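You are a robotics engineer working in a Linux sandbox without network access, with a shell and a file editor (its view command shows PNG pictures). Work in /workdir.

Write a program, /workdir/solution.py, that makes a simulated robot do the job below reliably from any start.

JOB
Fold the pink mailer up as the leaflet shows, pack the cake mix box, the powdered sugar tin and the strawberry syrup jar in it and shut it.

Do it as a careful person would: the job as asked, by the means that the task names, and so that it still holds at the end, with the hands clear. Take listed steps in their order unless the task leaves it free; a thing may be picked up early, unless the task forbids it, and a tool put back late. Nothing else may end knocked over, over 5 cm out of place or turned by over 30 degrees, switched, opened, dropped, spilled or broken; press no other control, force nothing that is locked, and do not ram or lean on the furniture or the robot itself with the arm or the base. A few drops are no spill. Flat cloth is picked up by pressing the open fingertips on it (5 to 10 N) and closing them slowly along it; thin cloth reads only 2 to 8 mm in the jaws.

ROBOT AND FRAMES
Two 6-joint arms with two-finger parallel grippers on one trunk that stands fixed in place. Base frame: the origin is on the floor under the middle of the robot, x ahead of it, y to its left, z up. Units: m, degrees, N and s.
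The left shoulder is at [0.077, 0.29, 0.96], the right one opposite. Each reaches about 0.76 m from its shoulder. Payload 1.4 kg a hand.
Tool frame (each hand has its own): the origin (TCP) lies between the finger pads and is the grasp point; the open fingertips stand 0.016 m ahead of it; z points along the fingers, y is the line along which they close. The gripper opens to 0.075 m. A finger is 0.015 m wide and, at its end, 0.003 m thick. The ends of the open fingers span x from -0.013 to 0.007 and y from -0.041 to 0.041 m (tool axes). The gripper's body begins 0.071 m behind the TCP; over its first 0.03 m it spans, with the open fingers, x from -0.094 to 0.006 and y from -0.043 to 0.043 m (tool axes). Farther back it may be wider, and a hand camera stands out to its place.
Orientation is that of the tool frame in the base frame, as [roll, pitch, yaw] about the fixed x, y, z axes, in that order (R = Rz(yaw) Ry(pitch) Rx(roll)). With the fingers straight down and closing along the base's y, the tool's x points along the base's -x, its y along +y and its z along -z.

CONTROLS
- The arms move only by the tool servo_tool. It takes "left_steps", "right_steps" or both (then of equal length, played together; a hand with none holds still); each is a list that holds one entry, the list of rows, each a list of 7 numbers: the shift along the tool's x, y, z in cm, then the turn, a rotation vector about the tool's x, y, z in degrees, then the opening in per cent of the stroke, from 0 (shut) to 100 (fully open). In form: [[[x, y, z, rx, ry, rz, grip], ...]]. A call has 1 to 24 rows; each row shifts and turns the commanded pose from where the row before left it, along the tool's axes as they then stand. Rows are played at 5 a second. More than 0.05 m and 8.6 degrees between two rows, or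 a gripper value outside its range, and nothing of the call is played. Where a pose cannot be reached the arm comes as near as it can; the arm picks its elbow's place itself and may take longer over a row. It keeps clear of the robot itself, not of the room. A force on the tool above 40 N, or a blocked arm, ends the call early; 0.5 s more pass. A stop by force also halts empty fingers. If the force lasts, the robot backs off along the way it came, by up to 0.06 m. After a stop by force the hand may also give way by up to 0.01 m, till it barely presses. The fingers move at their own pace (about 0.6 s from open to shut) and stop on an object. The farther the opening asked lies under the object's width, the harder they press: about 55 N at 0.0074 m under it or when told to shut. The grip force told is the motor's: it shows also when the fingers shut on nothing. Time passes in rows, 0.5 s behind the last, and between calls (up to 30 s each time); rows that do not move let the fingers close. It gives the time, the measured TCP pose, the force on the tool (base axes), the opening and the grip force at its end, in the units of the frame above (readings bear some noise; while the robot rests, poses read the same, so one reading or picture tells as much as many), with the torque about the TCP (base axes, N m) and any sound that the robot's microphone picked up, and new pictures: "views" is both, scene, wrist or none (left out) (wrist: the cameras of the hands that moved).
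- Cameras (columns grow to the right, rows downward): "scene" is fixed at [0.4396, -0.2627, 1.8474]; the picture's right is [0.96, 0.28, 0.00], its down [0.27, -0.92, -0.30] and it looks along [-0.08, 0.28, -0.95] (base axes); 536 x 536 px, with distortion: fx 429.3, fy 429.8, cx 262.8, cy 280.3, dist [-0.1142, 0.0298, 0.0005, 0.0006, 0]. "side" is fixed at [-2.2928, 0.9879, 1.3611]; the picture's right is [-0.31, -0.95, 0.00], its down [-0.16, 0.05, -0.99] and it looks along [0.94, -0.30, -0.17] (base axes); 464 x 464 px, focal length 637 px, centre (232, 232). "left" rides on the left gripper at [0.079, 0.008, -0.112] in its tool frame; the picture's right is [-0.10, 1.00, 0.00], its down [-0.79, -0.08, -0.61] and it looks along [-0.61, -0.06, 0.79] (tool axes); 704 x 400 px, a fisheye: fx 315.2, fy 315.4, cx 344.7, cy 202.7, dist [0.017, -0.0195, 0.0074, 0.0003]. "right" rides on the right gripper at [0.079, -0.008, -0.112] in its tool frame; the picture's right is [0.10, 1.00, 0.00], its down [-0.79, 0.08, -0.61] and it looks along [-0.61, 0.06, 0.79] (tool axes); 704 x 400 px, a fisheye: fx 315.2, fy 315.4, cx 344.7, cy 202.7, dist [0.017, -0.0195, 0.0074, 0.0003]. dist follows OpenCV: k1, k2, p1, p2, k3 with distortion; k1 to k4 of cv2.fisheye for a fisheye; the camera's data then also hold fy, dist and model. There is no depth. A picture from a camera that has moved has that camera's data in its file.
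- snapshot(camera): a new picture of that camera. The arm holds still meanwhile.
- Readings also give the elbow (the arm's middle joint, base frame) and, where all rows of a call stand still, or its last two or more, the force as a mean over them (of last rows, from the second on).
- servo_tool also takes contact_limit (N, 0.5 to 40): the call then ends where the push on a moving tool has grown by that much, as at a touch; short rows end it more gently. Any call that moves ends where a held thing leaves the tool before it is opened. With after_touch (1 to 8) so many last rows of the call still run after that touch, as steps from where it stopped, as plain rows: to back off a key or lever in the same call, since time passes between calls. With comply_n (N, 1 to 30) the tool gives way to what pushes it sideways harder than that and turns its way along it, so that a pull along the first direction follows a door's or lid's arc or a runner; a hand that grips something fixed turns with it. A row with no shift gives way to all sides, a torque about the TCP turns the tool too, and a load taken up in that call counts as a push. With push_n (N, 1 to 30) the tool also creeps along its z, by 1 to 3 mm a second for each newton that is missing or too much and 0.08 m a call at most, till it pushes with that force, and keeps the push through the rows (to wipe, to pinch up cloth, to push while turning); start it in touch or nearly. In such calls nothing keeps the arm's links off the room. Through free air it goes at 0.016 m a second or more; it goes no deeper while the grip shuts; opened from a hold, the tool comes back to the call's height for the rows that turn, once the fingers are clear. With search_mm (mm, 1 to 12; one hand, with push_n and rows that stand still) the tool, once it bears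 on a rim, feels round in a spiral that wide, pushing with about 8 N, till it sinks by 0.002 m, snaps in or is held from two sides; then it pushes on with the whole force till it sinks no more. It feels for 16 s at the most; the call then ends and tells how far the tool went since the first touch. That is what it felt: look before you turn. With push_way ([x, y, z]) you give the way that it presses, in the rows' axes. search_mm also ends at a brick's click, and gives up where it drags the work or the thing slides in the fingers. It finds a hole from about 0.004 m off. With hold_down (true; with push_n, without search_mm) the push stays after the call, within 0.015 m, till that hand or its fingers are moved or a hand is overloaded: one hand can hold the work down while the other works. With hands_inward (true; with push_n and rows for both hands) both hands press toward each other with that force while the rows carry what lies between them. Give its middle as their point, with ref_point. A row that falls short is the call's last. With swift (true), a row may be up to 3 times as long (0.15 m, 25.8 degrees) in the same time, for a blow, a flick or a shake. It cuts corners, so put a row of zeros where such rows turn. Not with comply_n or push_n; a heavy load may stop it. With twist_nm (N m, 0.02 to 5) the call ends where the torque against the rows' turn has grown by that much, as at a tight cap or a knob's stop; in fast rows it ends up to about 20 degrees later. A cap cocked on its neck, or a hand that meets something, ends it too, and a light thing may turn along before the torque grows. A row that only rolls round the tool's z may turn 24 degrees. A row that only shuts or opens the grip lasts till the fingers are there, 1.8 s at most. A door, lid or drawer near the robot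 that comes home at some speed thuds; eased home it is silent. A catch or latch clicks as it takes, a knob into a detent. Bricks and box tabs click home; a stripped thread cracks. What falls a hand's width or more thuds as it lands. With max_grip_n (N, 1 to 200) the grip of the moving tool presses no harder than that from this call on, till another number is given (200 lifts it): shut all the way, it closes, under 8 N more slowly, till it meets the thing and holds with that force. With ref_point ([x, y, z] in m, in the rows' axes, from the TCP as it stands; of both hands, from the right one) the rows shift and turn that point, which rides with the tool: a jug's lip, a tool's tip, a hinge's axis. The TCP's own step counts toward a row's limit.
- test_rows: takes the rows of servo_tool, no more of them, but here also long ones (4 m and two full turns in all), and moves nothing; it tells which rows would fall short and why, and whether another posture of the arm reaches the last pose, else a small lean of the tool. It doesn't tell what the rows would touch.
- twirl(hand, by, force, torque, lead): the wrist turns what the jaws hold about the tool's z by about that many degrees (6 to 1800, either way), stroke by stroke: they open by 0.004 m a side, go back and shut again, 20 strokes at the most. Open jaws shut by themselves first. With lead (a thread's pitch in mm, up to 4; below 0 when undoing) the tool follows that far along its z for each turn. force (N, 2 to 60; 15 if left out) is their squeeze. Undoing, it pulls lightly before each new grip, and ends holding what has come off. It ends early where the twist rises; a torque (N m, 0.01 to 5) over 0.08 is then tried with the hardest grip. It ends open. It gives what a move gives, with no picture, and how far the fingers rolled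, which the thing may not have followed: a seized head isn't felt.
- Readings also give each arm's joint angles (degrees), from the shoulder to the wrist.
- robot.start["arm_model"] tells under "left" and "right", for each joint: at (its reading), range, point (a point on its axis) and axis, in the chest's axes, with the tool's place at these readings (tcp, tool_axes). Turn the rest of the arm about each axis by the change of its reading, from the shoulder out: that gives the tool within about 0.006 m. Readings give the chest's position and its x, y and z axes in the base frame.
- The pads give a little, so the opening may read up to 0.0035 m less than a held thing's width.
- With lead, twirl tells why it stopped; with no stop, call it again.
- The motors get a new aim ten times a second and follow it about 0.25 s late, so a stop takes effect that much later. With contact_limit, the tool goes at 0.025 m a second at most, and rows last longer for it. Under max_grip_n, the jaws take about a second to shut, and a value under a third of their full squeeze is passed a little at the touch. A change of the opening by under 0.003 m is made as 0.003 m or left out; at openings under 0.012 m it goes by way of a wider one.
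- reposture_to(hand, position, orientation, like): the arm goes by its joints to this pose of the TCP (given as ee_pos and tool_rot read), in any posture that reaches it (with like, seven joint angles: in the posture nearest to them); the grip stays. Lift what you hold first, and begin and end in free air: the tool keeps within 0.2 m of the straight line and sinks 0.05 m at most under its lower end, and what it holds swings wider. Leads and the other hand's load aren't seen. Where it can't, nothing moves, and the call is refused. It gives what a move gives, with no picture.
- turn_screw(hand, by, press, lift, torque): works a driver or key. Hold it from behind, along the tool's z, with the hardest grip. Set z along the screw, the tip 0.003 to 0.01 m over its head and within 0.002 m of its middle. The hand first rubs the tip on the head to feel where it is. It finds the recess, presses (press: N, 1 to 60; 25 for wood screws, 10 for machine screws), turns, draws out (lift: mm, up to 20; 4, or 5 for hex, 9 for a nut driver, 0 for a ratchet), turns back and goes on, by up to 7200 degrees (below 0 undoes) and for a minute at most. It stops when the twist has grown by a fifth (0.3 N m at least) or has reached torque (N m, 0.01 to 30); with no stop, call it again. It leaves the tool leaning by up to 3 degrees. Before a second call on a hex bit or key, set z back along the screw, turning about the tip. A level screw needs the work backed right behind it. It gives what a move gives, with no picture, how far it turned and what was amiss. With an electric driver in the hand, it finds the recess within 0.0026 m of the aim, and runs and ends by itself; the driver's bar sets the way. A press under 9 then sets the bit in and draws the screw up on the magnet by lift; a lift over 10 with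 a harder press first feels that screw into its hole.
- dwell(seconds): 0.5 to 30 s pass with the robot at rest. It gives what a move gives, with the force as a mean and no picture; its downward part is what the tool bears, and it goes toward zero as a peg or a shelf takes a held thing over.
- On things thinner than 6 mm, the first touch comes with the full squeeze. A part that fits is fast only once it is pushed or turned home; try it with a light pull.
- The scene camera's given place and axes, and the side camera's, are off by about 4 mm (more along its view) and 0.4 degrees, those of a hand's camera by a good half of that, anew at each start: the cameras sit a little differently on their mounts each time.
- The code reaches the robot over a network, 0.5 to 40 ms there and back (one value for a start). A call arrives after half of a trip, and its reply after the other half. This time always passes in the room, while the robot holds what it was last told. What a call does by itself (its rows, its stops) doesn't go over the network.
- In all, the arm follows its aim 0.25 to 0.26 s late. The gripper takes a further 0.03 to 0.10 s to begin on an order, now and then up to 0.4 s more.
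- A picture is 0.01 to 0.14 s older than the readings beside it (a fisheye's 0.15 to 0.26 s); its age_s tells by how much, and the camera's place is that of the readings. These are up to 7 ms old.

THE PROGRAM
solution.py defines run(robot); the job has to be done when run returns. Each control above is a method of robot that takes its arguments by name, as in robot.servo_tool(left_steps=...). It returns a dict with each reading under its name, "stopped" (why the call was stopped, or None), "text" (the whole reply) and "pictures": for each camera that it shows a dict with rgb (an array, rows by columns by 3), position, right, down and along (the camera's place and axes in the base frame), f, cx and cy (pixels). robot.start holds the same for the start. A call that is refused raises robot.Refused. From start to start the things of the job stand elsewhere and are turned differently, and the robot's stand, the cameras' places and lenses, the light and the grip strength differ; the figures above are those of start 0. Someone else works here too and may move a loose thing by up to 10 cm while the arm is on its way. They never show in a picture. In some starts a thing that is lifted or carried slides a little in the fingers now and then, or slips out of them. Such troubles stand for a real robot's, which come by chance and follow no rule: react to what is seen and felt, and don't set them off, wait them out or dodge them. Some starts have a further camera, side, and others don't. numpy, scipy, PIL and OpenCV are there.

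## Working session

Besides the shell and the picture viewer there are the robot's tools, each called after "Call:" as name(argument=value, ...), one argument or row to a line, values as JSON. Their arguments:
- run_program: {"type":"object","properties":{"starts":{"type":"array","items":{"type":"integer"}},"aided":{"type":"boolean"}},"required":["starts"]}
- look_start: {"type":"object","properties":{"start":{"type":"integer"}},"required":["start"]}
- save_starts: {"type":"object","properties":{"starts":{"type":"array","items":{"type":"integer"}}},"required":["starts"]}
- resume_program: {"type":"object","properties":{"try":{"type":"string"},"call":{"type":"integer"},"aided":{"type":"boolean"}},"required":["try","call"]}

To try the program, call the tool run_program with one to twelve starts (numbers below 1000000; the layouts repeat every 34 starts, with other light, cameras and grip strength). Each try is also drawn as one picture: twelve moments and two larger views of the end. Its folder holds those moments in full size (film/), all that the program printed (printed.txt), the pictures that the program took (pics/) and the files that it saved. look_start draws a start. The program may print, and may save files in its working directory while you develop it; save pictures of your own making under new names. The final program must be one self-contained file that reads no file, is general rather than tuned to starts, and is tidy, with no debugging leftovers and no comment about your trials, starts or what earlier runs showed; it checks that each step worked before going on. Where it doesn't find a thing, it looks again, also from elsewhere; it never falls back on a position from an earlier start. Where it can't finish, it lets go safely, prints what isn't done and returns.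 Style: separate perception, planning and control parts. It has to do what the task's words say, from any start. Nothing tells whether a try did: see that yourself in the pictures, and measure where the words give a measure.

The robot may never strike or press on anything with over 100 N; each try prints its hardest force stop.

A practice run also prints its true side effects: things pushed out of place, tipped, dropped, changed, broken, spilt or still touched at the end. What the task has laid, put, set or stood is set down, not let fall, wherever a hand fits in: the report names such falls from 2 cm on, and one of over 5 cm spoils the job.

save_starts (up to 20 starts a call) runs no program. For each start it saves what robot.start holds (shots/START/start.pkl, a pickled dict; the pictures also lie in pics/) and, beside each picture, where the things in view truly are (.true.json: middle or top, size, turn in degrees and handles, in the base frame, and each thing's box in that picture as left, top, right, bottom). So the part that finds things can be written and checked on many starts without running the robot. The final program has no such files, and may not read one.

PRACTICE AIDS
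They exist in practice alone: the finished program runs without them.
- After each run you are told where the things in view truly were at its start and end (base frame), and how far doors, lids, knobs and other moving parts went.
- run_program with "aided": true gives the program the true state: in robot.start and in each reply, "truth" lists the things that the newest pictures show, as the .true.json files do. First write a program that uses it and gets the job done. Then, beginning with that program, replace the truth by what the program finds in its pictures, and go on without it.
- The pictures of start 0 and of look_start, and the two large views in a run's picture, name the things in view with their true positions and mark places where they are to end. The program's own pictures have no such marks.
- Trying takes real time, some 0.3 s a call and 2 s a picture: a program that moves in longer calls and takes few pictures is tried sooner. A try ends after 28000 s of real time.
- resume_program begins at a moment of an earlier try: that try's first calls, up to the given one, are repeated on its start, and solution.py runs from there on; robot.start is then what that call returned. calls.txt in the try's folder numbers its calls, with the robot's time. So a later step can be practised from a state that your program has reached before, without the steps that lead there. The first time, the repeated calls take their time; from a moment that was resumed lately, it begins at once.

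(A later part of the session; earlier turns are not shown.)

```bash
cd /workdir; cat src/e_planning.py src/f_control.py
```

```text
# ---------------------------------------------------------------------------------------------
# Planning: poses, clearance, routes
# ---------------------------------------------------------------------------------------------

@dataclass
class Way:
    """A waypoint of one hand."""
    pose: np.ndarray
    width: float = 0
    force: np.ndarray = field(default_factory=lambda: np.zeros(3))     # pressed on the world, base axes
    at: np.ndarray = field(default_factory=tip)                        # where it acts, tool frame
    angles: dict = field(default_factory=dict)                         # creases as they then stand
    touch: tuple = ()                                                  # panels that the fingers may meet
    carry: np.ndarray = field(default_factory=lambda: np.eye(4))       # how the mailer has then been moved

    def moved(self, F, x=0, y=0, z=0):
        """The same waypoint, shifted along the axes of frame F and without force."""
        return replace(self, pose=shift(*F[:3, :3] @ (x, y, z)) @ self.pose, force=np.zeros(3))

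    def pressing(self, F, force, at=None):
        return replace(self, force=F[:3, :3] @ np.array(force, float), at=self.at if at is None else at)


def way(F, point, camera, lean=(0, 0), width=0, finger=0, **more):
    """Fingers down at a point of frame F. The camera lies toward the heading `camera`, and the hand's
    top leans by `lean` toward x and y. `finger` picks the tip that is placed: 1, -1, or 0 for the middle."""
    at = tip(finger * width / 2)
    R = turn((-lean[1], lean[0], 0)) @ rz(camera + 180) @ DOWN
    return Way(F @ frame(R, np.array(point) - R @ at), width, at=at, **more)


class Stance:
    """An arm at a waypoint, with what is needed to measure its clearance."""

    def __init__(self, arm, w):
        q, self.room = arm.joints(w.pose)
        self.pose, self.width = w.pose, w.width
        self.true = balls(links(arm.hand, q + arm.offsets), w.width) + arm.base_error
        if w.force.any():
            q = q + arm.torques(q, w) / STIFFNESS
            self.room = min(self.room, room_of(q) + 2)
        self.read = balls(links(arm.hand, q), w.width)

    def ease(self):
        """Room to the joint limits and to the trunk's plate: 1 is ample, 0 is none."""
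        over = np.concatenate([self.read, self.true])[:, ::2] - (160, 868)
        plate = np.where(over.max(1) > 0, np.hypot(*np.maximum(over, 0).T), over.max(1)) - np.tile(RADII, 2)
        return min(self.room / 7, (plate.min() + 4) / 14)

    def clearance(self, mailer, blocks=(), touch=(), wanted=12):
        """Room to the table, the mailer and the blocks, in parts of what is wanted."""
        hand = hand_points(self.width)
        points = np.vstack([apply(self.pose, hand), self.true[HAND_BALLS:]])
        radii = np.r_[np.zeros(len(hand)), RADII[HAND_BALLS:]]
        frames = np.array(list(mailer.frames().values()) + [b.pose for b in blocks])
        bounds = np.concatenate([BOUNDS] + [[[-b.size / 2, b.size / 2]] for b in blocks])
        local = (points - frames[:, None, :3, 3]) @ frames[:, :3, :3]
        gaps = np.linalg.norm(local - np.clip(local, bounds[:, :1], bounds[:, 1:]), axis=-1) - radii
        height = points[:, 2] - radii - TABLE - CARD
        if touch:
            fingers = np.arange(len(points)) < 2 * len(FINGER)
            flat = (frames[:, 2, 2] > 0.99) & (np.abs(frames[:, 2, 3] - TABLE) < 10)
            met = [i for i, name in enumerate(NAMES) if name in touch or flat[i]]
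            gaps[np.ix_(met, fingers)] = np.inf
            height[fingers] += np.where(hand[fingers[:len(hand)], 2] > -20, np.inf, 4)
        return min(gaps.min() - 3, height.min()) / wanted


def arms_gap(one, other):
    """Room between stances of the two arms, as the controller reckons it and as it truly is."""
    least = np.inf
    for side in ('read', 'true'):
        a, b = (np.vstack([getattr(s, side) for s in stances]) for stances in (one, other))
        least = min(least, (cdist(a, b) - np.tile(RADII, len(one))[:, None] - np.tile(RADII, len(other))).min())
    return (least + 3) / 15


@dataclass
class Block:
    """A box-shaped obstacle."""
    pose: np.ndarray
    size: np.ndarray


PARKED = {hand: way(np.eye(4), (250, 400 * s, 980), 180 + 20 * s) for hand, s in zip(HANDS, SIDES)}


class Planner:
    """Rates and chooses ways for the arms among the mailer and the blocks."""

    def __init__(self, arms):
        self.arms = arms
        self.mailer = None
        self.blocks = []

    def rate(self, hand, ways, beat=-np.inf):
        """The least room along the waypoints (1 at most), and their stances. Gives up below `beat`."""
        stances, worst = [], 1.0
        for w in ways:
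            stances.append(Stance(self.arms[hand], w))
            worst = min(worst, stances[-1].ease())
            if worst <= beat:
                return worst, stances
        for w, stance in zip(ways, stances):
            mailer = Mailer(w.carry @ self.mailer.pose, {**self.mailer.angles, **w.angles})
            worst = min(worst, stance.clearance(mailer, self.blocks, w.touch))
            if worst <= beat:
                break
        return worst, stances

    def best(self, options, beside=(), floor=0.0, rated=None):
        """Of options (cost, hand, waypoints, ...), the one with the most room less its cost, and that
        value. `beside` are stances of the other arm; `rated` keeps ratings from call to call."""
        chosen, value = None, floor
        rated = {} if rated is None else rated
        for option in sorted(options, key=lambda o: o[0]):
            cost, hand, ways = option[:3]
            if 1 - cost <= value:
                break
            if id(option) not in rated:
                rated[id(option)] = self.rate(hand, ways, value + cost if not beside else cost)
            room, stances = rated[id(option)]
            if beside and room - cost > value:
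                room = min(room, arms_gap(stances, beside))
            if room - cost > value:
                chosen, value = option, room - cost
        return chosen, value

    def best_pair(self, workers, helpers):
        """The best of the workers' options together with one of the other hand's (hand -> options)."""
        ranked, rated = [], {}
        for option in workers:
            room, stances = self.rate(option[1], option[2], option[0])
            if room > option[0]:
                ranked.append((room - option[0], option, stances))
        chosen, value = None, 0.0
        for own, option, stances in sorted(ranked, key=lambda r: -r[0]):
            if own <= value:
                break
            helper, helps = self.best(helpers[OTHER[option[1]]], stances, value + option[0], rated)
            if helper:
                chosen, value = (option, helper), min(own, helps - option[0])
        return chosen, value

    def route(self, goals, wanted=20):
        """Waypoints that take the hands in `goals` there through free air: hand -> list, of equal lengths."""
        rng = np.random.default_rng(0)
        for extra in (0, 4, 9):
            nodes = {hand: self._stops(hand, goals.get(hand), extra, rng) for hand in HANDS}
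            legs = {}
            path = self._search(nodes, lambda a, b: self._free(nodes, legs, a, b, wanted))
            if path:
                return {hand: [w for a, b in zip(path, path[1:]) for w in legs[hand, a[k], b[k]][0]]
                        for k, hand in enumerate(HANDS) if hand in goals}
        raise Trouble('no free route for the arms')

    def _stops(self, hand, goal, extra, rng):
        """Joint angles and widths of the start, the goal and places to pass by."""
        arm = self.arms[hand]
        ends = [arm.goal] + ([goal] if goal else [])
        passes = []
        if goal:
            for end in ends:
                passes += [end.moved(np.eye(4), z=60), end.moved(end.pose, z=-50).moved(np.eye(4), z=110)]
            passes.append(replace(PARKED[hand], width=goal.width))
            for k in range(extra):
                near = blend(ends[k % 2].pose, PARKED[hand].pose, rng.uniform(0, 0.7))
                passes.append(Way(shift(*rng.normal((0, 0, 50), 50)) @ near, ends[k % 2].width))
        stops = [(*arm.joints(w.pose), w.width) for w in ends + passes]
        return [(q, width) for k, (q, room, width) in enumerate(stops) if k < len(ends) or room > 3]

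    @staticmethod
    def _search(nodes, free):
        """Shortest path over pairs of stops; legs are tested only when they are about to be used."""
        Q = [np.array([q for q, _ in nodes[hand]]) for hand in HANDS]
        cost = [np.abs((q[:, None] - q) * (1, 1, 1, .6, .6, .4)).max(-1) for q in Q]
        pairs = list(product(*(range(len(q)) for q in Q)))
        goal = tuple(min(1, len(q) - 1) for q in Q)

        def length(a, b):
            parts = [cost[k][a[k], b[k]] for k in (0, 1)]
            return max(parts) + 0.3 * min(parts) + 0.05

        queue, seen = [(0, 0, [(0, 0)])], set()
        while queue:
            _, gone, path = heappop(queue)
            if path[-1] in seen or (len(path) > 1 and not free(*path[-2:])):
                continue
            if path[-1] == goal:
                return path
            seen.add(path[-1])
            for pair in pairs:
                if pair not in seen:
                    far = gone + length(path[-1], pair)
                    heappush(queue, (far + length(pair, goal), far, path + [pair]))
        return None

    def _free(self, nodes, legs, a, b, wanted, count=12):
        for k, hand in enumerate(HANDS):
            if (hand, a[k], b[k]) not in legs:
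                arm, (qa, wa), (qb, wb) = self.arms[hand], nodes[hand][a[k]], nodes[hand][b[k]]
                ways = [Way(arm.pose_at(qa + (qb - qa) * t), wa + (wb - wa) * t) for t in np.linspace(0, 1, count + 1)]
                stances = [Stance(arm, w) for w in ways]
                ok = True
                if a[k] != b[k]:
                    rooms = [min(s.ease() * 2, s.clearance(self.mailer, self.blocks, (), wanted)) for s in stances]
                    ok = self._keeps(rooms, a[k] == 0, b[k] == 1)
                legs[hand, a[k], b[k]] = ways[1:], stances, ok
        (_, left, left_ok), (_, right, right_ok) = (legs[hand, a[k], b[k]] for k, hand in enumerate(HANDS))
        return left_ok and right_ok and self._keeps([0.7 * arms_gap([a], [b]) for a, b in zip(left, right)], True, True)

    @staticmethod
    def _keeps(rooms, from_start, to_goal):
        """Whether a leg keeps its room; next to the route's ends it may have as little as they have."""
        needed = np.ones(len(rooms))
        fade = np.linspace(0, 1.5, len(rooms))
        if from_start:
            needed = np.minimum(needed, rooms[0] - 0.1 + fade)
        if to_goal:
            needed = np.minimum(needed, rooms[-1] - 0.1 + fade[::-1])
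        return bool((np.array(rooms) >= needed).all())
# ---------------------------------------------------------------------------------------------
# Control
# ---------------------------------------------------------------------------------------------

STIFFNESS = np.array([80, 80, 80, 10, 10, 10.]) * 1000      # N mm for each radian
BACKLASH = np.radians([.2, .12, .07, .08, .15, .04])
SAG = np.radians([0, -.18, -.22, 0, 0, 0])
MAX_ROWS = 24


class Stopped(Trouble):
    """A move ended before its last row."""


def read_pose(reply, hand):
    R = Rotation.from_euler('xyz', reply[hand + '_tool_rot'], degrees=True).as_matrix()
    return frame(R, np.array(reply[hand + '_ee_pos']) * 1000)


class Arm:
    """One arm: its readings, what it was last told, and the errors between readings and truth."""

    def __init__(self, hand, reply):
        self.hand = hand
        self.errors = np.zeros(15)          # joint offsets, shift of the base, shift and turn of the camera
        self.command = read_pose(reply, hand)
        self.sense = np.zeros(6)            # the way in which each joint last moved
        self.trim = np.zeros(6)
        self.read(reply)
        self.goal = Way(self.pose(), self.width)

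    @property
    def offsets(self):
        return self.errors[:6]

    @property
    def base_error(self):
        return self.errors[6:9]

    def read(self, reply):
        self.q = joints_for(self.hand, read_pose(reply, self.hand))[0]
        self.force = np.array(reply[self.hand + '_force'])
        self.width = reply[self.hand + '_gripper_width'] * 1000
        lag = joints_for(self.hand, self.command)[0] - self.q
        self.slack = BACKLASH * np.clip(1.5 * lag / self.friction(self.q), -1, 1)

    def pose_at(self, q, errors=None):
        errors = self.errors if errors is None else errors
        return shift(*errors[6:9]) @ forward(self.hand, q + errors[:6])

    def pose(self):
        """Where the tool truly is."""
        return self.pose_at(self.q - self.slack)

    def joints(self, pose):
        """The readings at which the tool truly has this pose, and their room to the limits."""
        q, room = joints_for(self.hand, shift(*-self.base_error) @ pose)
        q = q - self.offsets
        return q, min(room + 3, room_of(q))

    def friction(self, q, load=0.0):
        """How far each joint trails its command; the shoulder's friction grows with its load (N mm)."""
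        chain = links(self.hand, q)
        points = np.array([chain[1][:3, 3], chain[2][:3, 3], chain[4][:3, 3], apply(chain[5], (-40, 0, -100))])
        weight = 9.8 * np.array([1.25, .97, .4, .7]) @ (points - chain[0][:3, 3]) @ chain[0][:3, 0]
        return np.radians([.39, .53 + .097e-3 * abs(weight - load), .88, .78, .87, .8])

    def torques(self, q, w):
        return jacobian(self.hand, q + self.offsets).T @ np.r_[w.force, np.cross(w.pose[:3, :3] @ w.at, w.force)]

    def row(self, w):
        """The row that leads to a waypoint, led on by the joints' friction and by the force to be applied."""
        q = self.joints(w.pose)[0]
        sense = np.clip(self.sense + (q - self.joints(self.goal.pose)[0]) / np.radians(.15), -1, 1)
        self.trim[sense * self.sense <= 0] = 0
        self.sense, self.goal = sense, w
        torques = self.torques(q, w)
        lead = sense * (self.friction(q, torques[1]) + BACKLASH) + SAG + self.trim + torques / STIFFNESS
        target = forward(self.hand, np.clip(q + lead, LOW, HIGH))
        distance, angle = apart(self.command, target)
        if max(distance / 49, angle / 8.5) > 1:
            target = blend(self.command, target, 1 / max(distance / 49, angle / 8.5))
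        step, self.command = inverse(self.command) @ target, target
        return [float(v) for v in (*step[:3, 3] / 10, *turn_vector(step[:3, :3]), np.clip(w.width / OPEN * 100, 0, 100))]

    def miss(self):
        """By how much the goal's working point is missed."""
        return apply(self.goal.pose, self.goal.at) - apply(self.pose(), self.goal.at)

    def lean_into_error(self):
        """Sets the lead of each joint that stands off its goal so that the next row takes it there."""
        error = self.joints(self.goal.pose)[0] - (self.q - self.slack)
        off = np.abs(error) > np.radians([.12, .12, .15, .25, .25, .4])
        short = off & (error * self.sense > 0.9 * np.abs(error))
        self.trim[short] += np.clip(0.8 * error[short], -.015, .015)
        self.trim[off & ~short] = 0
        self.sense[off] = np.sign(error[off])

    def forget_command(self, reply):
        self.command, self.sense, self.trim = read_pose(reply, self.hand), np.zeros(6), np.zeros(6)
        self.read(reply)
        self.goal = Way(self.pose(), self.goal.width)


def between(a, b, t):
    return replace(b, pose=blend(a.pose, b.pose, t), width=a.width + (b.width - a.width) * t,
                   force=a.force + (b.force - a.force) * t, at=a.at + (b.at - a.at) * t)


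class Rig:
    """Moves the arms along waypoints."""

    def __init__(self, robot):
        self.robot = robot
        self.reply = robot.start
        self.arms = {hand: Arm(hand, self.reply) for hand in HANDS}

    def move(self, paths, step=15, hold=0, views=None, carrying=False, **options):
        """Plays paths (hand -> waypoints) together, in rows of `step` mm, then `hold` rows at rest."""
        ways = {hand: w + w[-1:] * hold for hand, w in self._divide(paths, step).items()}
        first, count = 0, len(next(iter(ways.values())))
        while first < count:
            last = min(first + MAX_ROWS, count)
            rows = {hand + '_steps': [[self.arms[hand].row(w) for w in path[first:last]]] for hand, path in ways.items()}
            if views and last == count:
                options['views'] = views
            try:
                self._take(self.robot.servo_tool(**rows, **options), paths)
                first = last
            except Stopped as stop:
                # Card that springs off a finger is told like a lost load.
                let_go = re.search(r'row (\d+).*left the tool', str(stop))
                if carrying or not let_go:
                    raise
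                first += max(int(let_go[1]) - 1, 0)

    def _divide(self, paths, step):
        paths = {hand: [self.arms[hand].goal] + list(ways) for hand, ways in paths.items()}
        count = max(map(len, paths.values()))
        paths = {hand: ways + ways[-1:] * (count - len(ways)) for hand, ways in paths.items()}
        progress = [0]
        for k in range(count - 1):
            spans = [(*apart(w[k].pose, w[k + 1].pose), np.linalg.norm(w[k].force - w[k + 1].force)) for w in paths.values()]
            progress.append(progress[-1] + max((np.array(spans) / (step, min(0.3 * step, 6.5), 3)).max(), 1e-3))
        marks = np.linspace(0, progress[-1], int(np.ceil(progress[-1])) + 1)[1:]
        places = [(min(int(p), count - 2), p) for p in np.interp(marks, progress, range(count))]
        return {hand: [between(w[k], w[k + 1], p - k) for k, p in places] for hand, w in paths.items()}

    def _take(self, reply, hands):
        self.reply = reply
        for arm in self.arms.values():
            arm.read(reply)
        if reply['stopped'] or 'short' in reply['text']:
            for hand in hands:
                self.arms[hand].forget_command(reply)
            raise Stopped(reply['stopped'] or 'a pose could not be reached')

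    def settle(self, hands, within=1.5, tries=3):
        """Works off what friction leaves between the hands and their goals."""
        for _ in range(tries):
            off = [hand for hand in hands if np.linalg.norm(self.arms[hand].miss()) > within]
            if not off:
                return
            for hand in off:
                self.arms[hand].lean_into_error()
            self.move({hand: [self.arms[hand].goal] for hand in off})

    def grip(self, hand, width, force=200, hold=0):
        """Sets the jaws and leaves the arm as it is; gives the width that they reach."""
        arm = self.arms[hand]
        arm.goal = replace(arm.goal, width=width)
        self.move({hand: [arm.goal]}, hold=hold, max_grip_n=force)
        return arm.width
```

```bash
cd /workdir; cat src/g_steps.py src/h_job.py; cat dev/lab.py; cat solution.py; cat tools/log
```

```text
# ---------------------------------------------------------------------------------------------
# Planning: the moves of each step
# ---------------------------------------------------------------------------------------------

CREASE_MOMENT = {'front': 300, 'back ear': 90, 'inner': 170}     # N mm


def kind(name):
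    return name if isinstance(name, str) else name[0]


def pinch_lift_ways(mailer, name, along, camera, lean, top):
    """Open jaws across a flat panel: hover, set down, and roll about the inner tip to `top` degrees."""
    E, length = mailer.crease(name), PANELS[name].length
    inner = -1 if camera == 0 else 1
    width = min(OPEN, length + 11)
    touch = (name,)
    down = way(E, (along, width - length - 7, CARD + 6 * abs(sin(lean))), camera, (lean, -2), width, inner, touch=touch)
    pivot = E @ shift(along, width - length - 7, CARD)
    rolled = [replace(down, pose=pivot @ frame(rx(-a)) @ inverse(pivot) @ down.pose, angles={name: a}) for a in (0, top / 2, top)]
    return [down.moved(E, z=45), down] + [w.pressing(E, (0, 0, -n)) for w, n in zip(rolled, (20, 20, 14))]


def pinch_lift_options(mailer, name, places, tops):
    return [(0.004 * abs(lean) + 0.015 * (tops[0] - top) + 0.02 * k, hand, pinch_lift_ways(mailer, name, along, camera, lean, top), top)
            for hand, camera, lean, top, (k, along) in product(HANDS, (0, 180), (0, 15, -15, 30, -30), tops, enumerate(places))]


def scoop_ways(mailer, name, along, camera, lean, last):
    """The inner face of one finger comes down outside a lifted panel's edge and folds it to `last` degrees."""
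    E, length, first = mailer.crease(name), PANELS[name].length, mailer.angle(name)
    outer = 1 if camera == 0 else -1
    force = CREASE_MOMENT[kind(name)] / length
    ways = []
    for a in np.linspace(first, last, 9):
        radius = length - np.interp(a, [10, 60, 90], [1, 10, 15])
        behind = a - np.interp(a, [10, 25, 60, 90], [5, 10, 4, 1.5])
        w = way(E, (along, -radius * cos(behind), CARD / 2 + radius * sin(behind)), camera,
                (lean, -np.interp(a, [10, 60, 120, 160], [15, 15, 5, 0])), np.interp(a, [10, 60, 90], [45, 35, 24]),
                outer, angles={name: a}, touch=(name,))
        inward, onward = np.interp(a, [10, 50, 80], [1.2, .8, 0]) * force, (a > first) * np.interp(a, [130, 150], [0.9, 2 if name == 'front' else 1]) * force
        ways.append(w.pressing(E, (0, inward * cos(a) + onward * sin(a), onward * cos(a) - inward * sin(a))))
    return [ways[0].moved(E, y=-13, z=50), ways[0].moved(E, y=-13)] + ways


def hold_options(mailer, hand, places, states, press):
    """Shut fingertips that press on the card at one of the places while the creases pass through `states`."""
    options = []
    toward = np.degrees(np.arctan2(*apply(inverse(mailer.pose), MOUNT[hand])[1::-1]))
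    leans = [(0, 0)] + list(product((22, 40), (0, 35, -35, 70, -70, 105, -105)))
    for (k, place), (tilt, side), camera in product(enumerate(places), leans, (0, 50, -50, 95, -95)):
        if tilt > 30 and abs(wrap(side - camera)) > 125:
            continue
        lean = tilt * cos(toward + side), tilt * sin(toward + side)
        down = way(mailer.pose, (*place, CARD + 4 * sin(tilt)), toward + camera, lean, touch=('base',))
        options.append((0.004 * tilt + 0.05 * k, hand, [down.moved(mailer.pose, z=45), down.pressing(mailer.pose, (0, 0, -press))] +
                        [replace(down, angles=s) for s in states]))
    return options


def scoop_plan(planner, name, places, last, holds, press):
    mailer = planner.mailer
    states = [{name: a} for a in (mailer.angle(name), 90, 120, last)]
    workers = [(0.004 * abs(lean) + 0.02 * k, hand, scoop_ways(mailer, name, along, camera, lean, last), (along, camera, lean))
               for hand, camera, lean, (k, along) in product(HANDS, (0, 180), (0, 15, -15, 30, -30), enumerate(places))]
    helpers = {hand: hold_options(mailer, hand, holds, states, press) for hand in HANDS}
    return planner.best_pair(workers, helpers)


def touching(w, mailer, name, force=0.0):
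    """The waypoint, shifted till its fingers just touch a panel's outer face, and pushing on it."""
    F = mailer.bent(w.angles).frames()[name]
    outline = np.array(PANELS[name].outline, np.float32)
    points = apply(inverse(F) @ w.pose, hand_points(w.width)[:2 * len(FINGER)])
    near = points[np.abs(points[:, 2]) < 45]
    beyond = np.array([-cv2.pointPolygonTest(outline, (float(x), float(y)), True) for x, y, _ in near])
    depth = (near[:, 2] - 1.2 * np.maximum(beyond, 0) ** 1.5).max()
    return w.moved(F, z=-depth).pressing(F, (0, 0, force))


def clamp_options(mailer, name, angle, places, states, height=45):
    """Jaws that come down astride a standing wall and hold it at `angle`."""
    W = mailer.crease(name) @ about(rx(90 - angle), (0, 0, CARD / 2))
    options = {hand: [] for hand in HANDS}
    for hand, camera, lean, (k, along) in product(HANDS, (0, 180), (0, 15, -15, 30, -30, 42, -42), enumerate(places)):
        down = way(W, (along, 0, height), camera, (lean, 0), 50, touch=(name,))
        shut = [replace(down, width=CARD, angles={name: angle, **s}) for s in states]
        options[hand].append((0.004 * abs(lean) + 0.04 * k, hand, [down.moved(W, z=60), down] + shut))
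    return options


def front_ear_ways(mailer, side, wall, camera, swing, lean, last):
    """Shut fingers that sweep a front ear round, from behind its outer face."""
    name, M = ('front ear', side), mailer.pose
    ways = []
    for a in np.linspace(mailer.angle(name) - 8, last, 9):
        angles = {'front': wall, name: a}
        point = apply(inverse(M) @ mailer.bent(angles).frames()[name], (side * 151, -110, 0))
        w = way(M, point, 90 + side * (camera + swing * (a / last - 0.5)), (side * lean[0], lean[1]), angles=angles, touch=(name,))
        ways.append(touching(w, mailer, name, 2.0 * (a > mailer.angle(name))))
    return [ways[0].moved(M, y=-14, z=55), ways[0].moved(M, y=-14)] + ways + [ways[5].moved(M, z=55)]


def front_ear_plan(planner, side, wall, last):
    mailer = planner.mailer
    workers = [(0.004 * np.hypot(*lean) + 0.001 * abs(camera - 90), hand, front_ear_ways(mailer, side, wall, camera, swing, lean, last))
               for camera, swing, lean in product((90, 120, 150, 180, 210), (0, 60), [(0, 0), (15, 0), (28, 0), (15, -15), (15, 15)])
               for hand in HANDS]
    states = [{('front ear', side): a} for a in (0, last)]
    return planner.best_pair(workers, clamp_options(mailer, 'front', wall, [-side * x for x in (45, 25, 65)], states))


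def crank_ways(mailer, side, spot, camera, lean, first, last):
    """Jaws that take a standing back ear at `spot` and turn with it, so that the back wall rises."""
    name, M = ('back ear', side), mailer.pose
    point = apply(inverse(M) @ mailer.bent({name: 90, 'back': first}).frames()[name], (side * spot[0], spot[1], CARD / 2))
    start = way(M, point, camera, (0, lean), CARD, angles={name: 90, 'back': first}, touch=(name,))
    ways = []
    for a in np.linspace(first, last, 5):
        pose = M @ about(rx(a - first), (0, 66.5, CARD / 2)) @ inverse(M) @ start.pose
        w = replace(start, pose=pose, angles={name: 90, 'back': a})
        ways.append(w.pressing(M, (0, 0, -6 * (a > 0)), apply(inverse(pose) @ M, (side * 90, 5, 0))))
    opened = replace(start, width=40)
    return [opened.moved(M, y=-25, z=45), opened] + ways


def crank_options(mailer, hand, side, goal):
    """Strokes from the back wall's present angle toward the goal; the longer the better."""
    first, options = mailer.angle('back'), []
    for lean, end, (k, spot) in product(range(-9, 45, 3), (42, 45, 48, 39), enumerate([(136, 106), (143, 110)])):
        last = first + lean + end
        if last < goal + 3:
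            cost = 0.02 * max(goal - last, 0) + 0.003 * abs(end - 42) + 0.06 * k
            options.append((cost, hand, crank_ways(mailer, side, spot, -90, lean, first, min(last, goal))))
    return options


def roll_ways(mailer, side, along, camera, lean, tilt):
    """Shut fingers lift a side by its edge and roll it over the ears; then the jaws part, reach down on
    both faces and close it. Gives the waypoints of the lift and of the closing."""
    outer, rim, inner = ('outer', side), ('rim', side), ('inner', side)
    E, start = mailer.crease(outer), mailer.angle(inner) + mailer.angle(rim)
    touch = (outer, rim, inner)
    finger = -1 if camera == 0 else 1

    def state(wall, top):
        share = np.clip(top - start, 0, None) / 2
        return {outer: wall, rim: min(share, 90), inner: top - min(share, 90)}

    def spot(angles, radius):
        return apply(inverse(E) @ mailer.bent(angles).frames()[inner], (side * (188 + radius), side * along, 0))

    lift = []
    for wall, top, width in [(0, start, 0), (5, start + 10, 0), (20, 28, 0), (38, 30, 10), (55, 30, 35)]:
        angles = state(wall, top)
        edge = spot(angles, 71)
        w = way(E, (*edge[:2], max(edge[2] - 14, 3)), camera, (lean, -tilt), width, finger, angles=angles, touch=touch)
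        lift.append(w.pressing(E, np.array([0, 1.4, 1.3 * cos(wall + 20)]) * (wall > 0)))
    for wall, top, back, force in [(75, 30, 22, (1, 0)), (90, 35, 15, (1.8, -1.5)), (91, 52, 10, (.7, -2.7)),
                                   (90, 70, 4, (0, -2.8)), (89, 90, 0, (0, -2.6))]:
        angles = state(wall, top)
        w = way(E, spot(angles, 52), camera, (lean, -back), 68, finger, angles=angles, touch=touch)
        lift.append(touching(w, mailer, inner).pressing(E, (0, *force)))
    close = []
    for top in (105, 120, 135, 150, 165, 180):
        angles = {outer: 89, rim: min(top / 2, 90), inner: top - min(top / 2, 90)}
        point = spot(angles, 50)
        w = way(E, point, camera, (lean, 0), point[1] + np.interp(top, [90, 135, 165, 180], [15, 10, 4, 1.5]),
                finger, angles=angles, touch=touch + (('front ear', side), ('back ear', side)))
        close.append(w.pressing(E, (0, 0, -np.interp(top, [90, 135, 165], [3, 4, 2]))))
    return [lift[0].moved(E, y=-14, z=50), lift[0].moved(E, y=-14)] + lift, close


def roll_options(mailer, side):
    options = []
    for hand, along, camera, lean, tilt in product(HANDS, (0, -12), (-90, 90), (18, 25, 32), (35, 28)):
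        lift, close = roll_ways(mailer, side, side * along, 90 - side * camera, -side * lean, tilt)
        options.append((0.004 * lean - 0.07 + 0.01 * (35 - tilt), hand, lift + close, len(lift)))
    return options


def drag_plan(planner, target, press):
    """Both hands press on the base and slide the mailer to the target pose."""
    mailer = planner.mailer
    motions = [blend(mailer.pose, target, t) @ inverse(mailer.pose) for t in np.linspace(0, 1, 5)]
    options = {}
    for hand, side in zip(HANDS, (-1, 1)):
        options[hand] = []
        for cost, _, (over, down) in hold_options(mailer, hand, [(side * 70, 0), (side * 45, 0), (side * 60, -30)], [], press):
            ways = [replace(down, pose=m @ down.pose, carry=m) for m in motions]
            options[hand].append((cost, hand, [over] + ways + [ways[-1].moved(target, z=45)]))
    first = []
    for _ in range(4):
        option = planner.best([o for o in options['right'] if all(o is not f for f in first)])[0]
        first += [option] if option else []
    return planner.best_pair(first, options)
# ---------------------------------------------------------------------------------------------
# The steps of the job
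# ---------------------------------------------------------------------------------------------

class Job:
    def __init__(self, rig):
        self.rig, self.arms, self.move = rig, rig.arms, rig.move
        self.planner = Planner(rig.arms)

    @property
    def mailer(self):
        return self.planner.mailer

    def note(self, *_):
        pass

    def go(self, goals, **options):
        self.move(self.planner.route(goals), step=40, **options)

    def alone(self, hand, ways):
        """Goes to the first of the waypoints, with the other hand out of the way of them all."""
        other = self.arms[OTHER[hand]]
        stances = self.planner.rate(hand, ways)[1]
        goals = {hand: ways[0]}
        if arms_gap(stances, [Stance(other, other.goal)]) < 3:
            goals[other.hand] = PARKED[other.hand]
        self.go(goals)

    def pinch_lift(self, name, places, tops=(50, 40, 32), press=18, squeeze=12):
        """Takes a flat panel from crease to edge and tips it up, so that its edge stays off the table."""
        option, value = self.planner.best(pinch_lift_options(self.mailer, name, places, tops))
        if not option:
            raise Trouble(f'no hand reaches the {name}')
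        _, hand, ways, top = option
        arm, down, E = self.arms[hand], ways[1], self.mailer.crease(name)
        self.note('pinch %s %.2f top %d' % (name, value, top), down)
        self.alone(hand, ways)
        self.move({hand: [down.moved(E, z=9)]})
        self.rig.settle([hand])
        self.note('above', E, hand)
        inner = np.sign(down.at[1])
        self.move({hand: [down, down.pressing(E, (0, 0, -0.6 * press), tip(8 * inner)),
                          down.pressing(E, (0, 0, -press), tip(inner * down.width / 3))]}, step=6)
        self.note('down', E, hand)
        held = self.rig.grip(hand, 0, squeeze)
        at = tip(inner * held / 2)
        place = apply(inverse(E) @ arm.pose(), at)
        self.note('shut %s' % place, E, hand)
        pivot = E @ shift(place[0], place[1], CARD)

        def rolled(angle, force):
            pose = pivot @ frame(rx(-angle)) @ inverse(pivot) @ down.pose
            return Way(pose).pressing(E, (0, 0, -force), tip(inner * (held / 2 + 8)))

        self.move({hand: [rolled(a, np.interp(a, [20, 60], [press, 0.6 * press])) for a in np.linspace(5, top, 4)]}, step=14, hold=2)
        self.note('top', E, hand)
        kept = arm.width > PANELS[name].length - 14
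        self.move({hand: [rolled(0.45 * top, 0.5 * press), rolled(0.4 * top, 0)]}, step=20)
        self.rig.grip(hand, min(OPEN, held + 8), hold=0)
        self.move({hand: [replace(rolled(0.3 * top, 0), width=min(OPEN, held + 8)).moved(E, z=60)]}, step=20)
        self.mailer.angles[name] = 0.57 * (top - 12) * kept
        return kept

    def scoop(self, name, places, last, holds, press):
        """Folds a lifted panel well past upright while the other hand holds the blank down."""
        options, value = scoop_plan(self.planner, name, places, last, holds, press)
        if not options:
            raise Trouble(f'the hands do not reach the {name}')
        (_, hand, ways, _), (_, other, holding) = options
        E = self.mailer.crease(name)
        self.note('scoop %s %.2f' % (name, value), ways[2], holding[1])
        self.go({hand: ways[0], other: holding[0]})
        hold = holding[2]
        self.move({hand: [ways[1].moved(E, z=8)], other: [hold.moved(E, z=9)]})
        self.rig.settle([hand], 2)
        self.note('above', E, hand, other)
        self.move({hand: [ways[1]], other: [hold, hold.pressing(E, (0, 0, -press))]}, step=8)
        self.move({hand: [ways[1].moved(E, y=7), ways[2]]}, step=8)
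        self.note('touch', E, hand, other)

        def against(w):
            return replace(hold, force=np.r_[-0.6 * w.force[:2], -press])

        for part in (ways[3:6], ways[6:]):
            self.move({hand: part, other: [against(w) for w in part]}, step=12, hold=4 * (part[-1] is ways[-1]), views='scene')
            self.note('fold', E, hand, other)
        back = [w.moved(E) for w in ways[:1:-1] if w.angles[name] > 0.42 * last]
        self.move({hand: back + [back[-1].moved(E, y=-8, z=50)], other: [hold.pressing(E, (0, 0, -8))]}, step=25)
        self.move({other: [hold, holding[0]]}, step=20)
        self.mailer.angles[name] = 0.59 * (last - 12)

    def front_ear(self, side, wall=86, last=160):
        options, value = front_ear_plan(self.planner, side, wall, last)
        if not options:
            raise Trouble('the hands do not reach a front ear')
        (_, hand, ways), (_, other, holding) = options
        M = self.mailer.pose
        self.note('front ear %d %.2f' % (side, value), ways[2], ways[-2], holding[1])
        self.go({hand: ways[0], other: holding[0]})
        self.move({hand: [ways[1]], other: [holding[1]]})
        self.rig.settle([other], 2)
        self.rig.grip(other, 0, 30)
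        self.move({other: [replace(holding[1], width=0).pressing(M, (0, 0, -6))]})
        self.note('clamped', M, hand, other)
        for part in (ways[2:7], ways[7:-1]):
            self.move({hand: part}, step=15, hold=4 * (part[-1] is ways[-2]), views='scene')
            self.note('sweep', M, hand, other)
        self.move({hand: [w.moved(M) for w in ways[-3:-7:-1]] + [ways[-6].moved(M, z=55)]}, step=25)
        self.move({other: [replace(holding[1], width=0)]})
        self.rig.grip(other, 50)
        self.move({other: [holding[0]]}, step=20)
        self.mailer.angles['front ear', side] = 0.59 * (last - 12)

    def crank(self, side, goal=87):
        hand, other = HANDS[side > 0], HANDS[side < 0]
        for stroke in range(4):
            options = crank_options(self.mailer, hand, side, goal)
            option, value = self.planner.best([o for o in options if self.planner.rate(hand, o[2], 0.3)[0] > 0.3], floor=-2)
            if not option:
                raise Trouble('the hand does not reach a back ear')
            ways, M = option[2], self.mailer.pose
            self.note('crank %d %.2f' % (side, value), ways[2], ways[-1])
            if stroke == 0:
                places = [(-side * x, y) for x, y in [(45, 0), (70, 0), (20, 0), (140, 0)]]
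                holding = self.planner.best(hold_options(self.mailer, other, places, [{'back': 45}, {'back': goal}], 5),
                                            self.planner.rate(hand, ways)[1])[0][2]
                self.go({hand: ways[0], other: holding[0]})
                self.move({other: [holding[2], holding[1]]})
            self.move({hand: [ways[1]]})
            self.rig.settle([hand], 3)
            self.rig.grip(hand, 0, hold=1)
            self.note('gripped', M, hand, other)
            shut = [replace(w, width=0) for w in ways[2:]]
            self.move({hand: shut}, step=14, hold=2, views='scene')
            self.note('cranked', M, hand, other)
            if ways[-1].angles['back'] >= goal - 3 or stroke == 3:
                self.mailer.angles.update(ways[-1].angles)
                self.move({other: [holding[2], holding[0]],
                           hand: [shut[-1].pressing(M, (0, 0, -12), apply(inverse(shut[-1].pose) @ M, (side * 90, 20, 0)))]})
                return hand
            self.move({hand: [shut[3], shut[2].moved(M)]}, step=18)
            self.rig.grip(hand, 30)
            self.look()

    def roll(self, side, holder):
        hand = OTHER[holder]
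        option, value = self.planner.best([o for o in roll_options(self.mailer, side) if o[1] == hand],
                                          [Stance(self.arms[holder], self.arms[holder].goal)])
        if not option:
            raise Trouble('the hands do not reach a side')
        _, _, ways, count = option
        M = self.mailer.pose
        self.note('roll %d %.2f' % (side, value), ways[2], ways[-1])
        self.go({hand: ways[0]})
        self.move({hand: [ways[1]]})
        self.rig.settle([hand], 2)
        for part in (ways[2:4], ways[4:6], ways[6:8], ways[8:10], ways[10:count], ways[count:count + 1], ways[count + 1:count + 3], ways[count + 3:count + 5], ways[count + 5:]):
            self.move({hand: part}, step=8, views='scene', max_grip_n=200)
            self.note('roll', M, hand, holder)
        self.rig.grip(hand, 0, 50)
        self.note('shut', M, hand, holder)

    def drag(self, target, press=9):
        options, value = drag_plan(self.planner, target, press)
        if not options:
            raise Trouble('the hands do not reach the base')
        paths, M = {hand: ways for _, hand, ways in options}, self.mailer.pose
        self.note('drag %.2f' % value, *[ways[1] for ways in paths.values()])
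        self.go({hand: ways[0] for hand, ways in paths.items()})
        self.move({hand: [ways[1].moved(M, z=8), ways[1].moved(M), ways[1]] for hand, ways in paths.items()}, step=10)
        for hand, ways in paths.items():
            along = ways[-2].pose[:3, 3] - ways[1].pose[:3, 3]
            pull = 0.3 * press * along / max(np.linalg.norm(along), 10)
            paths[hand] = [replace(w, force=w.force + pull) for w in ways[2:-1]] + [ways[-2], ways[-2].moved(M), ways[-1]]
        self.move(paths, step=10)
        self.mailer.pose = target
import sys,os,pickle,glob,time,copy,traceback
sys.path[:0]=['/workdir/dev','/workdir/tools']
for f in sorted(glob.glob('/workdir/src/*.py')): exec(compile(open(f).read(),f,'exec'))
from PIL import Image
np.set_printoptions(precision=1,suppress=True,linewidth=190)
TN={'front wall':'front','back wall':'back','lid':'lid','front flap':'flap','flap':'flap','lid flap':'flap','tuck flap':'flap'}
for s_,n_ in((1,'right'),(-1,'left')):
    for a_,b_ in(('front ear',)*2,('back ear',)*2,('outer wall','outer'),('wall top','rim'),('inner wall','inner'),('lid wing','wing'),('wing','wing')): TN[n_+' '+a_]=(b_,s_)
def short(n): return n[:2] if isinstance(n,str) else 'lr'[n[1]>0]+'.'+''.join(w[:2] for w in n[0].split())
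def true_mailer(things,old=None):
    T={t['name'].replace('pink mailer ',''):t for t in things}; ang=dict(old.angles) if old else {}
    for k,t in T.items():
        if 'now' in t: ang[TN[k]]=t['now']
    A=[];B=[]
    for k,v in{'front wall':(0,-66.5),'back wall':(0,66.5),'right outer wall':(108.2,0),'left outer wall':(-108.2,0),'pink mailer':(0,0)}.items():
        if k in T: A.append(v); B.append(np.array(T[k].get('pivot',T[k]['centre'])[:2])*1000)
    if len(A)<2: return Mailer(old.pose,ang) if old else None
    A=np.array(A);B=np.array(B);a=A-A.mean(0);b=B-B.mean(0)
    th=np.degrees(np.arctan2((a[:,0]*b[:,1]-a[:,1]*b[:,0]).sum(),(a*b).sum()))
    return Mailer(frame(rz(th),[*(B.mean(0)-rz(th)[:2,:2]@A.mean(0)),740]),ang)
def describe(m): return 'M(%.0f,%.0f,%.1f) '%(*m.pose[:2,3],heading(m.pose))+' '.join('%s=%.0f'%(short(k),v) for k,v in m.angles.items() if abs(v)>1.5)
class Tap:
    """wraps robot: keeps truth, numbers calls, saves pictures with state"""
    def __init__(s,robot): s.r=robot; s.start=robot.start; s.Refused=robot.Refused; s.m=None; s.n=0; s.things={}; s.rig=None; s.note(robot.start)
    def note(s,r):
        s.last=r
        if r.get('truth'):
            s.m=true_mailer(r['truth'],s.m); s.things.update({t['name']:t for t in r['truth']})
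    def __getattr__(s,k):
        def f(**a):
            r=getattr(s.r,k)(**a); s.n+=k not in('snapshot','test_rows'); s.note(r) if k!='test_rows' else 0
            if k!='test_rows':
                if r['stopped'] or 'short' in r['text']: print('!!',r['t'],r['stopped'],[l[-110:] for l in r['text'].split('\n') if 'short' in l])
                for l in r['text'].split('\n'):
                    if 'sound' in l or 'heard' in l or 'click' in l: print('    %.1f'%r['t'],l)
            return r
        return f
class LabRig(Rig):
    def _take(s,reply,hands):
        if reply['stopped']: print('   forces at stop',{h:np.array(reply[h+'_force']) for h in HANDS}, reply['text'][:300])
        try: Rig._take(s,reply,hands)
        finally:
            pickle.dump((s.arms,s.robot.m,s.robot.n,getattr(s,'extra',None)),open('st_%.1f.pkl'%reply['t'],'wb'))
class Lab(Job):
    def __init__(s,robot,run=None):
        sys.stdout=sys.stdout if hasattr(type(robot),'mock') else open('log.txt','w',buffering=1); s.robot=Tap(robot); s.rig=LabRig(s.robot)
        if run:
            t=robot.start['t']; f=min(glob.glob('/workdir/runs/%s_*/st_*.pkl'%run),key=lambda f:abs(float(f.split('st_')[-1][:-4])-t))
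            s.rig.arms,s.robot.m,s.robot.n,s.rig.extra=pickle.load(open(f,'rb')); print('resume',t,f[-13:])
            if hasattr(type(robot),'mock'): robot.set(s.rig.arms); s.rig.reply=robot.start
            for a in s.rig.arms.values(): a.read(robot.start); a.goal=Way(**a.goal.__dict__)
        Job.__init__(s,s.rig); s.plan=s.planner; s.look()
    def look(s,names=None):
        if hasattr(type(s.robot.r),'mock') and s.plan.mailer: s.robot.m=s.plan.mailer
        s.robot.snapshot(camera='scene'); s.plan.mailer=s.robot.m.bent({}); print('  look',describe(s.robot.m)); return s.robot.m
    def goto(s,goals,**k): s.move(s.plan.route(goals),step=40,**k)
    def note(s,tag,*a):
        if a and isinstance(a[0],Way): print(tag,' || '.join(show(s.plan,w) for w in a))
        else: s.say(tag,*a)
    def say(s,tag,F=None,*hands):
        if hasattr(type(s.robot.r),'mock'): return
        F=s.plan.mailer.pose if F is None else F; o=''
        for h in hands:
            a=s.arms[h]; o+=' %s%s e%s F%s w%.1f'%(h[0].upper(),apply(inverse(F)@a.pose(),a.goal.at),-a.miss()@F[:3,:3],a.force@F[:3,:3],a.width)
        print('%.1f c%d'%(s.rig.reply['t'],s.robot.n),tag,o,'|',describe(s.robot.m))
    def shot(s,name,cams=HANDS):
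        for h in cams*(not hasattr(type(s.robot.r),'mock')):
            r=s.robot.snapshot(camera=h); a=s.arms[h]
            pickle.dump((r['pictures'][h],a.pose(),forward(h,a.q),a.errors,a.width,s.robot.m,{k:(b.pose(),b.width,b.q+b.offsets) for k,b in s.arms.items()}),open('shot_%s_%s.pkl'%(name,h),'wb'))
            Image.fromarray(r['pictures'][h]['rgb']).save('%s_%s.png'%(name,h))
    def calibrate(s):
        import flat,cam
        M=s.robot.m.pose.copy(); Mm=M.copy(); Mm[:3,3]/=1000; views={h:[] for h in HANDS}
        for it,(x,y,z,yaw,pit,rol) in enumerate([(360,160,870,29,0,0),(450,130,830,6,-17,6),(420,200,800,63,-11,-11),(330,130,810,69,-6,17),(300,200,860,6,-29,0),(420,170,850,-17,6,17)]):
            s.goto({h:Way(frame(rz(-k*yaw)@ry(pit)@rx(-k*rol)@DOWN,[x,M[1,3]*.5+k*y,z])) for h,k in zip(HANDS,SIDES)},hold=2,views='wrist')
            for h,a in s.arms.items():
                c=cam.Cam(s.rig.reply['pictures'][h]); X=inverse(read_pose(s.rig.reply,h))@frame(c.R,c.p*1000)
                mount=lambda e:X@frame(turn(e[12:]),e[9:12]); U=a.pose()@mount(a.errors); c.R,c.p=U[:3,:3],U[:3,3]/1000
                T,g,_,_=flat.fit_cam(c,Mm); T[:3,3]*=1000
                if g.sum()>80: views[h].append((a.q-a.slack,T))
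                pr=np.r_[[.06]*6,[20]*3,[2]*3,[.25]*3]; k=np.array([0,0,150])
                def f(e):
                    D=[inverse(a.pose_at(q,e)@mount(e))@T for q,T in views[h]]
                    return np.r_[np.ravel([np.r_[apply(d,k)-k,turn_vector(d[:3,:3])/.17] for d in D]),e/pr]
                o=least_squares(f,a.errors,loss='soft_l1',x_scale=pr); qg=a.joints(a.goal.pose)[0]; a.errors=o.x; a.goal=replace(a.goal,pose=a.pose_at(qg))
                if it==5: print(h,len(views[h]),np.sqrt((o.fun[:-15].reshape(-1,6)**2).mean(0)),np.degrees(o.x[:6]),o.x[6:])
def guarded(f):
    def run(robot):
        try: f(robot)
        except Exception: print(traceback.format_exc()[-700:])
    return run
def fake(x,y,yaw,angles={}):
    arms={}
    for h in HANDS:
        T=PARKED[h].pose; arms[h]=Arm(h,{h+'_tool_rot':Rotation.from_matrix(T[:3,:3]).as_euler('xyz',degrees=True),h+'_ee_pos':T[:3,3]/1000,h+'_force':[0,0,0],h+'_gripper_width':0})
    p=Planner(arms); p.mailer=Mailer(frame(rz(yaw),(x,y,740)),dict(angles)); return p
def show(p,w):
    T=inverse(p.mailer.pose)@w.pose; z=-T[:3,2]; t=np.degrees(np.arccos(z[2])); return '%s cam%.0f lean%s'%(np.round(apply(T,w.at)).astype(int),heading(T),np.round(z[:2]/max(np.hypot(*z[:2]),1e-9)*t).astype(int))
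def why(p,hand,ways):
    """worst joint room, plate gap and nearest panel"""
    o=[]
    for i,w in enumerate(ways):
        st=Stance(p.arms[hand],w); q=np.degrees(p.arms[hand].joints(w.pose)[0]); m=p.mailer.bent(w.angles)
        c=st.clearance(m,p.blocks,w.touch,1); who=''
        if c<12:
            hp=hand_points(w.width); pts=np.vstack([apply(w.pose,hp),st.true[HAND_BALLS:]]); rad=np.r_[np.zeros(len(hp)),RADII[HAND_BALLS:]]; b=(1e9,'')
            for k,(n,F) in enumerate(m.frames().items()):
                l=apply(inverse(F),pts); g=np.linalg.norm(l-np.clip(l,*BOUNDS[k]),axis=1)-rad
                if n in w.touch or (w.touch and F[2,2]>.99 and abs(F[2,3]-740)<10): g[:2*len(FINGER)]=1e9
                j=g.argmin(); b=min(b,(g[j],short(n)+':'+(str(hp[j].astype(int)).replace(' ',',') if j<len(hp) else 'B%d'%(j-len(hp)+HAND_BALLS))))
            who='%.0f'%c+(b[1] if b[0]-3<c+.5 else 'table')
        j=np.minimum(q-np.degrees(LOW),np.degrees(HIGH)-q).argmin()
        e=('j%d=%.0f/r%.0f'%(j,q[j],st.room) if st.room<7 else 'plate%.1f'%st.ease() if st.ease()<1 else '')
        if e or who: o.append('%d[%s %s]'%(i,e,who))
    return ' '.join(o)
def why2(p,hand,ways,other):
    b=Stance(p.arms[OTHER[hand]],other); o=[]
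    for i,w in enumerate(ways):
        a=Stance(p.arms[hand],w); g=np.minimum(cdist(a.read,b.read),cdist(a.true,b.true))-RADII[:,None]-RADII
        if g.min()<12: o.append('%d[%.0f %d-%d]'%(i,g.min(),*np.unravel_index(g.argmin(),g.shape)))
    return ' '.join(o)
import sys; sys.path.insert(0,'/workdir/dev')
from lab import *
@guarded
def run(robot):
    j=Lab(robot,'036')
    h=j.crank(-1); j.look(); j.roll(1,h); j.shot('c')
#!/bin/bash
cat $(ls -d /workdir/runs/* | tail -1)/log.txt
```

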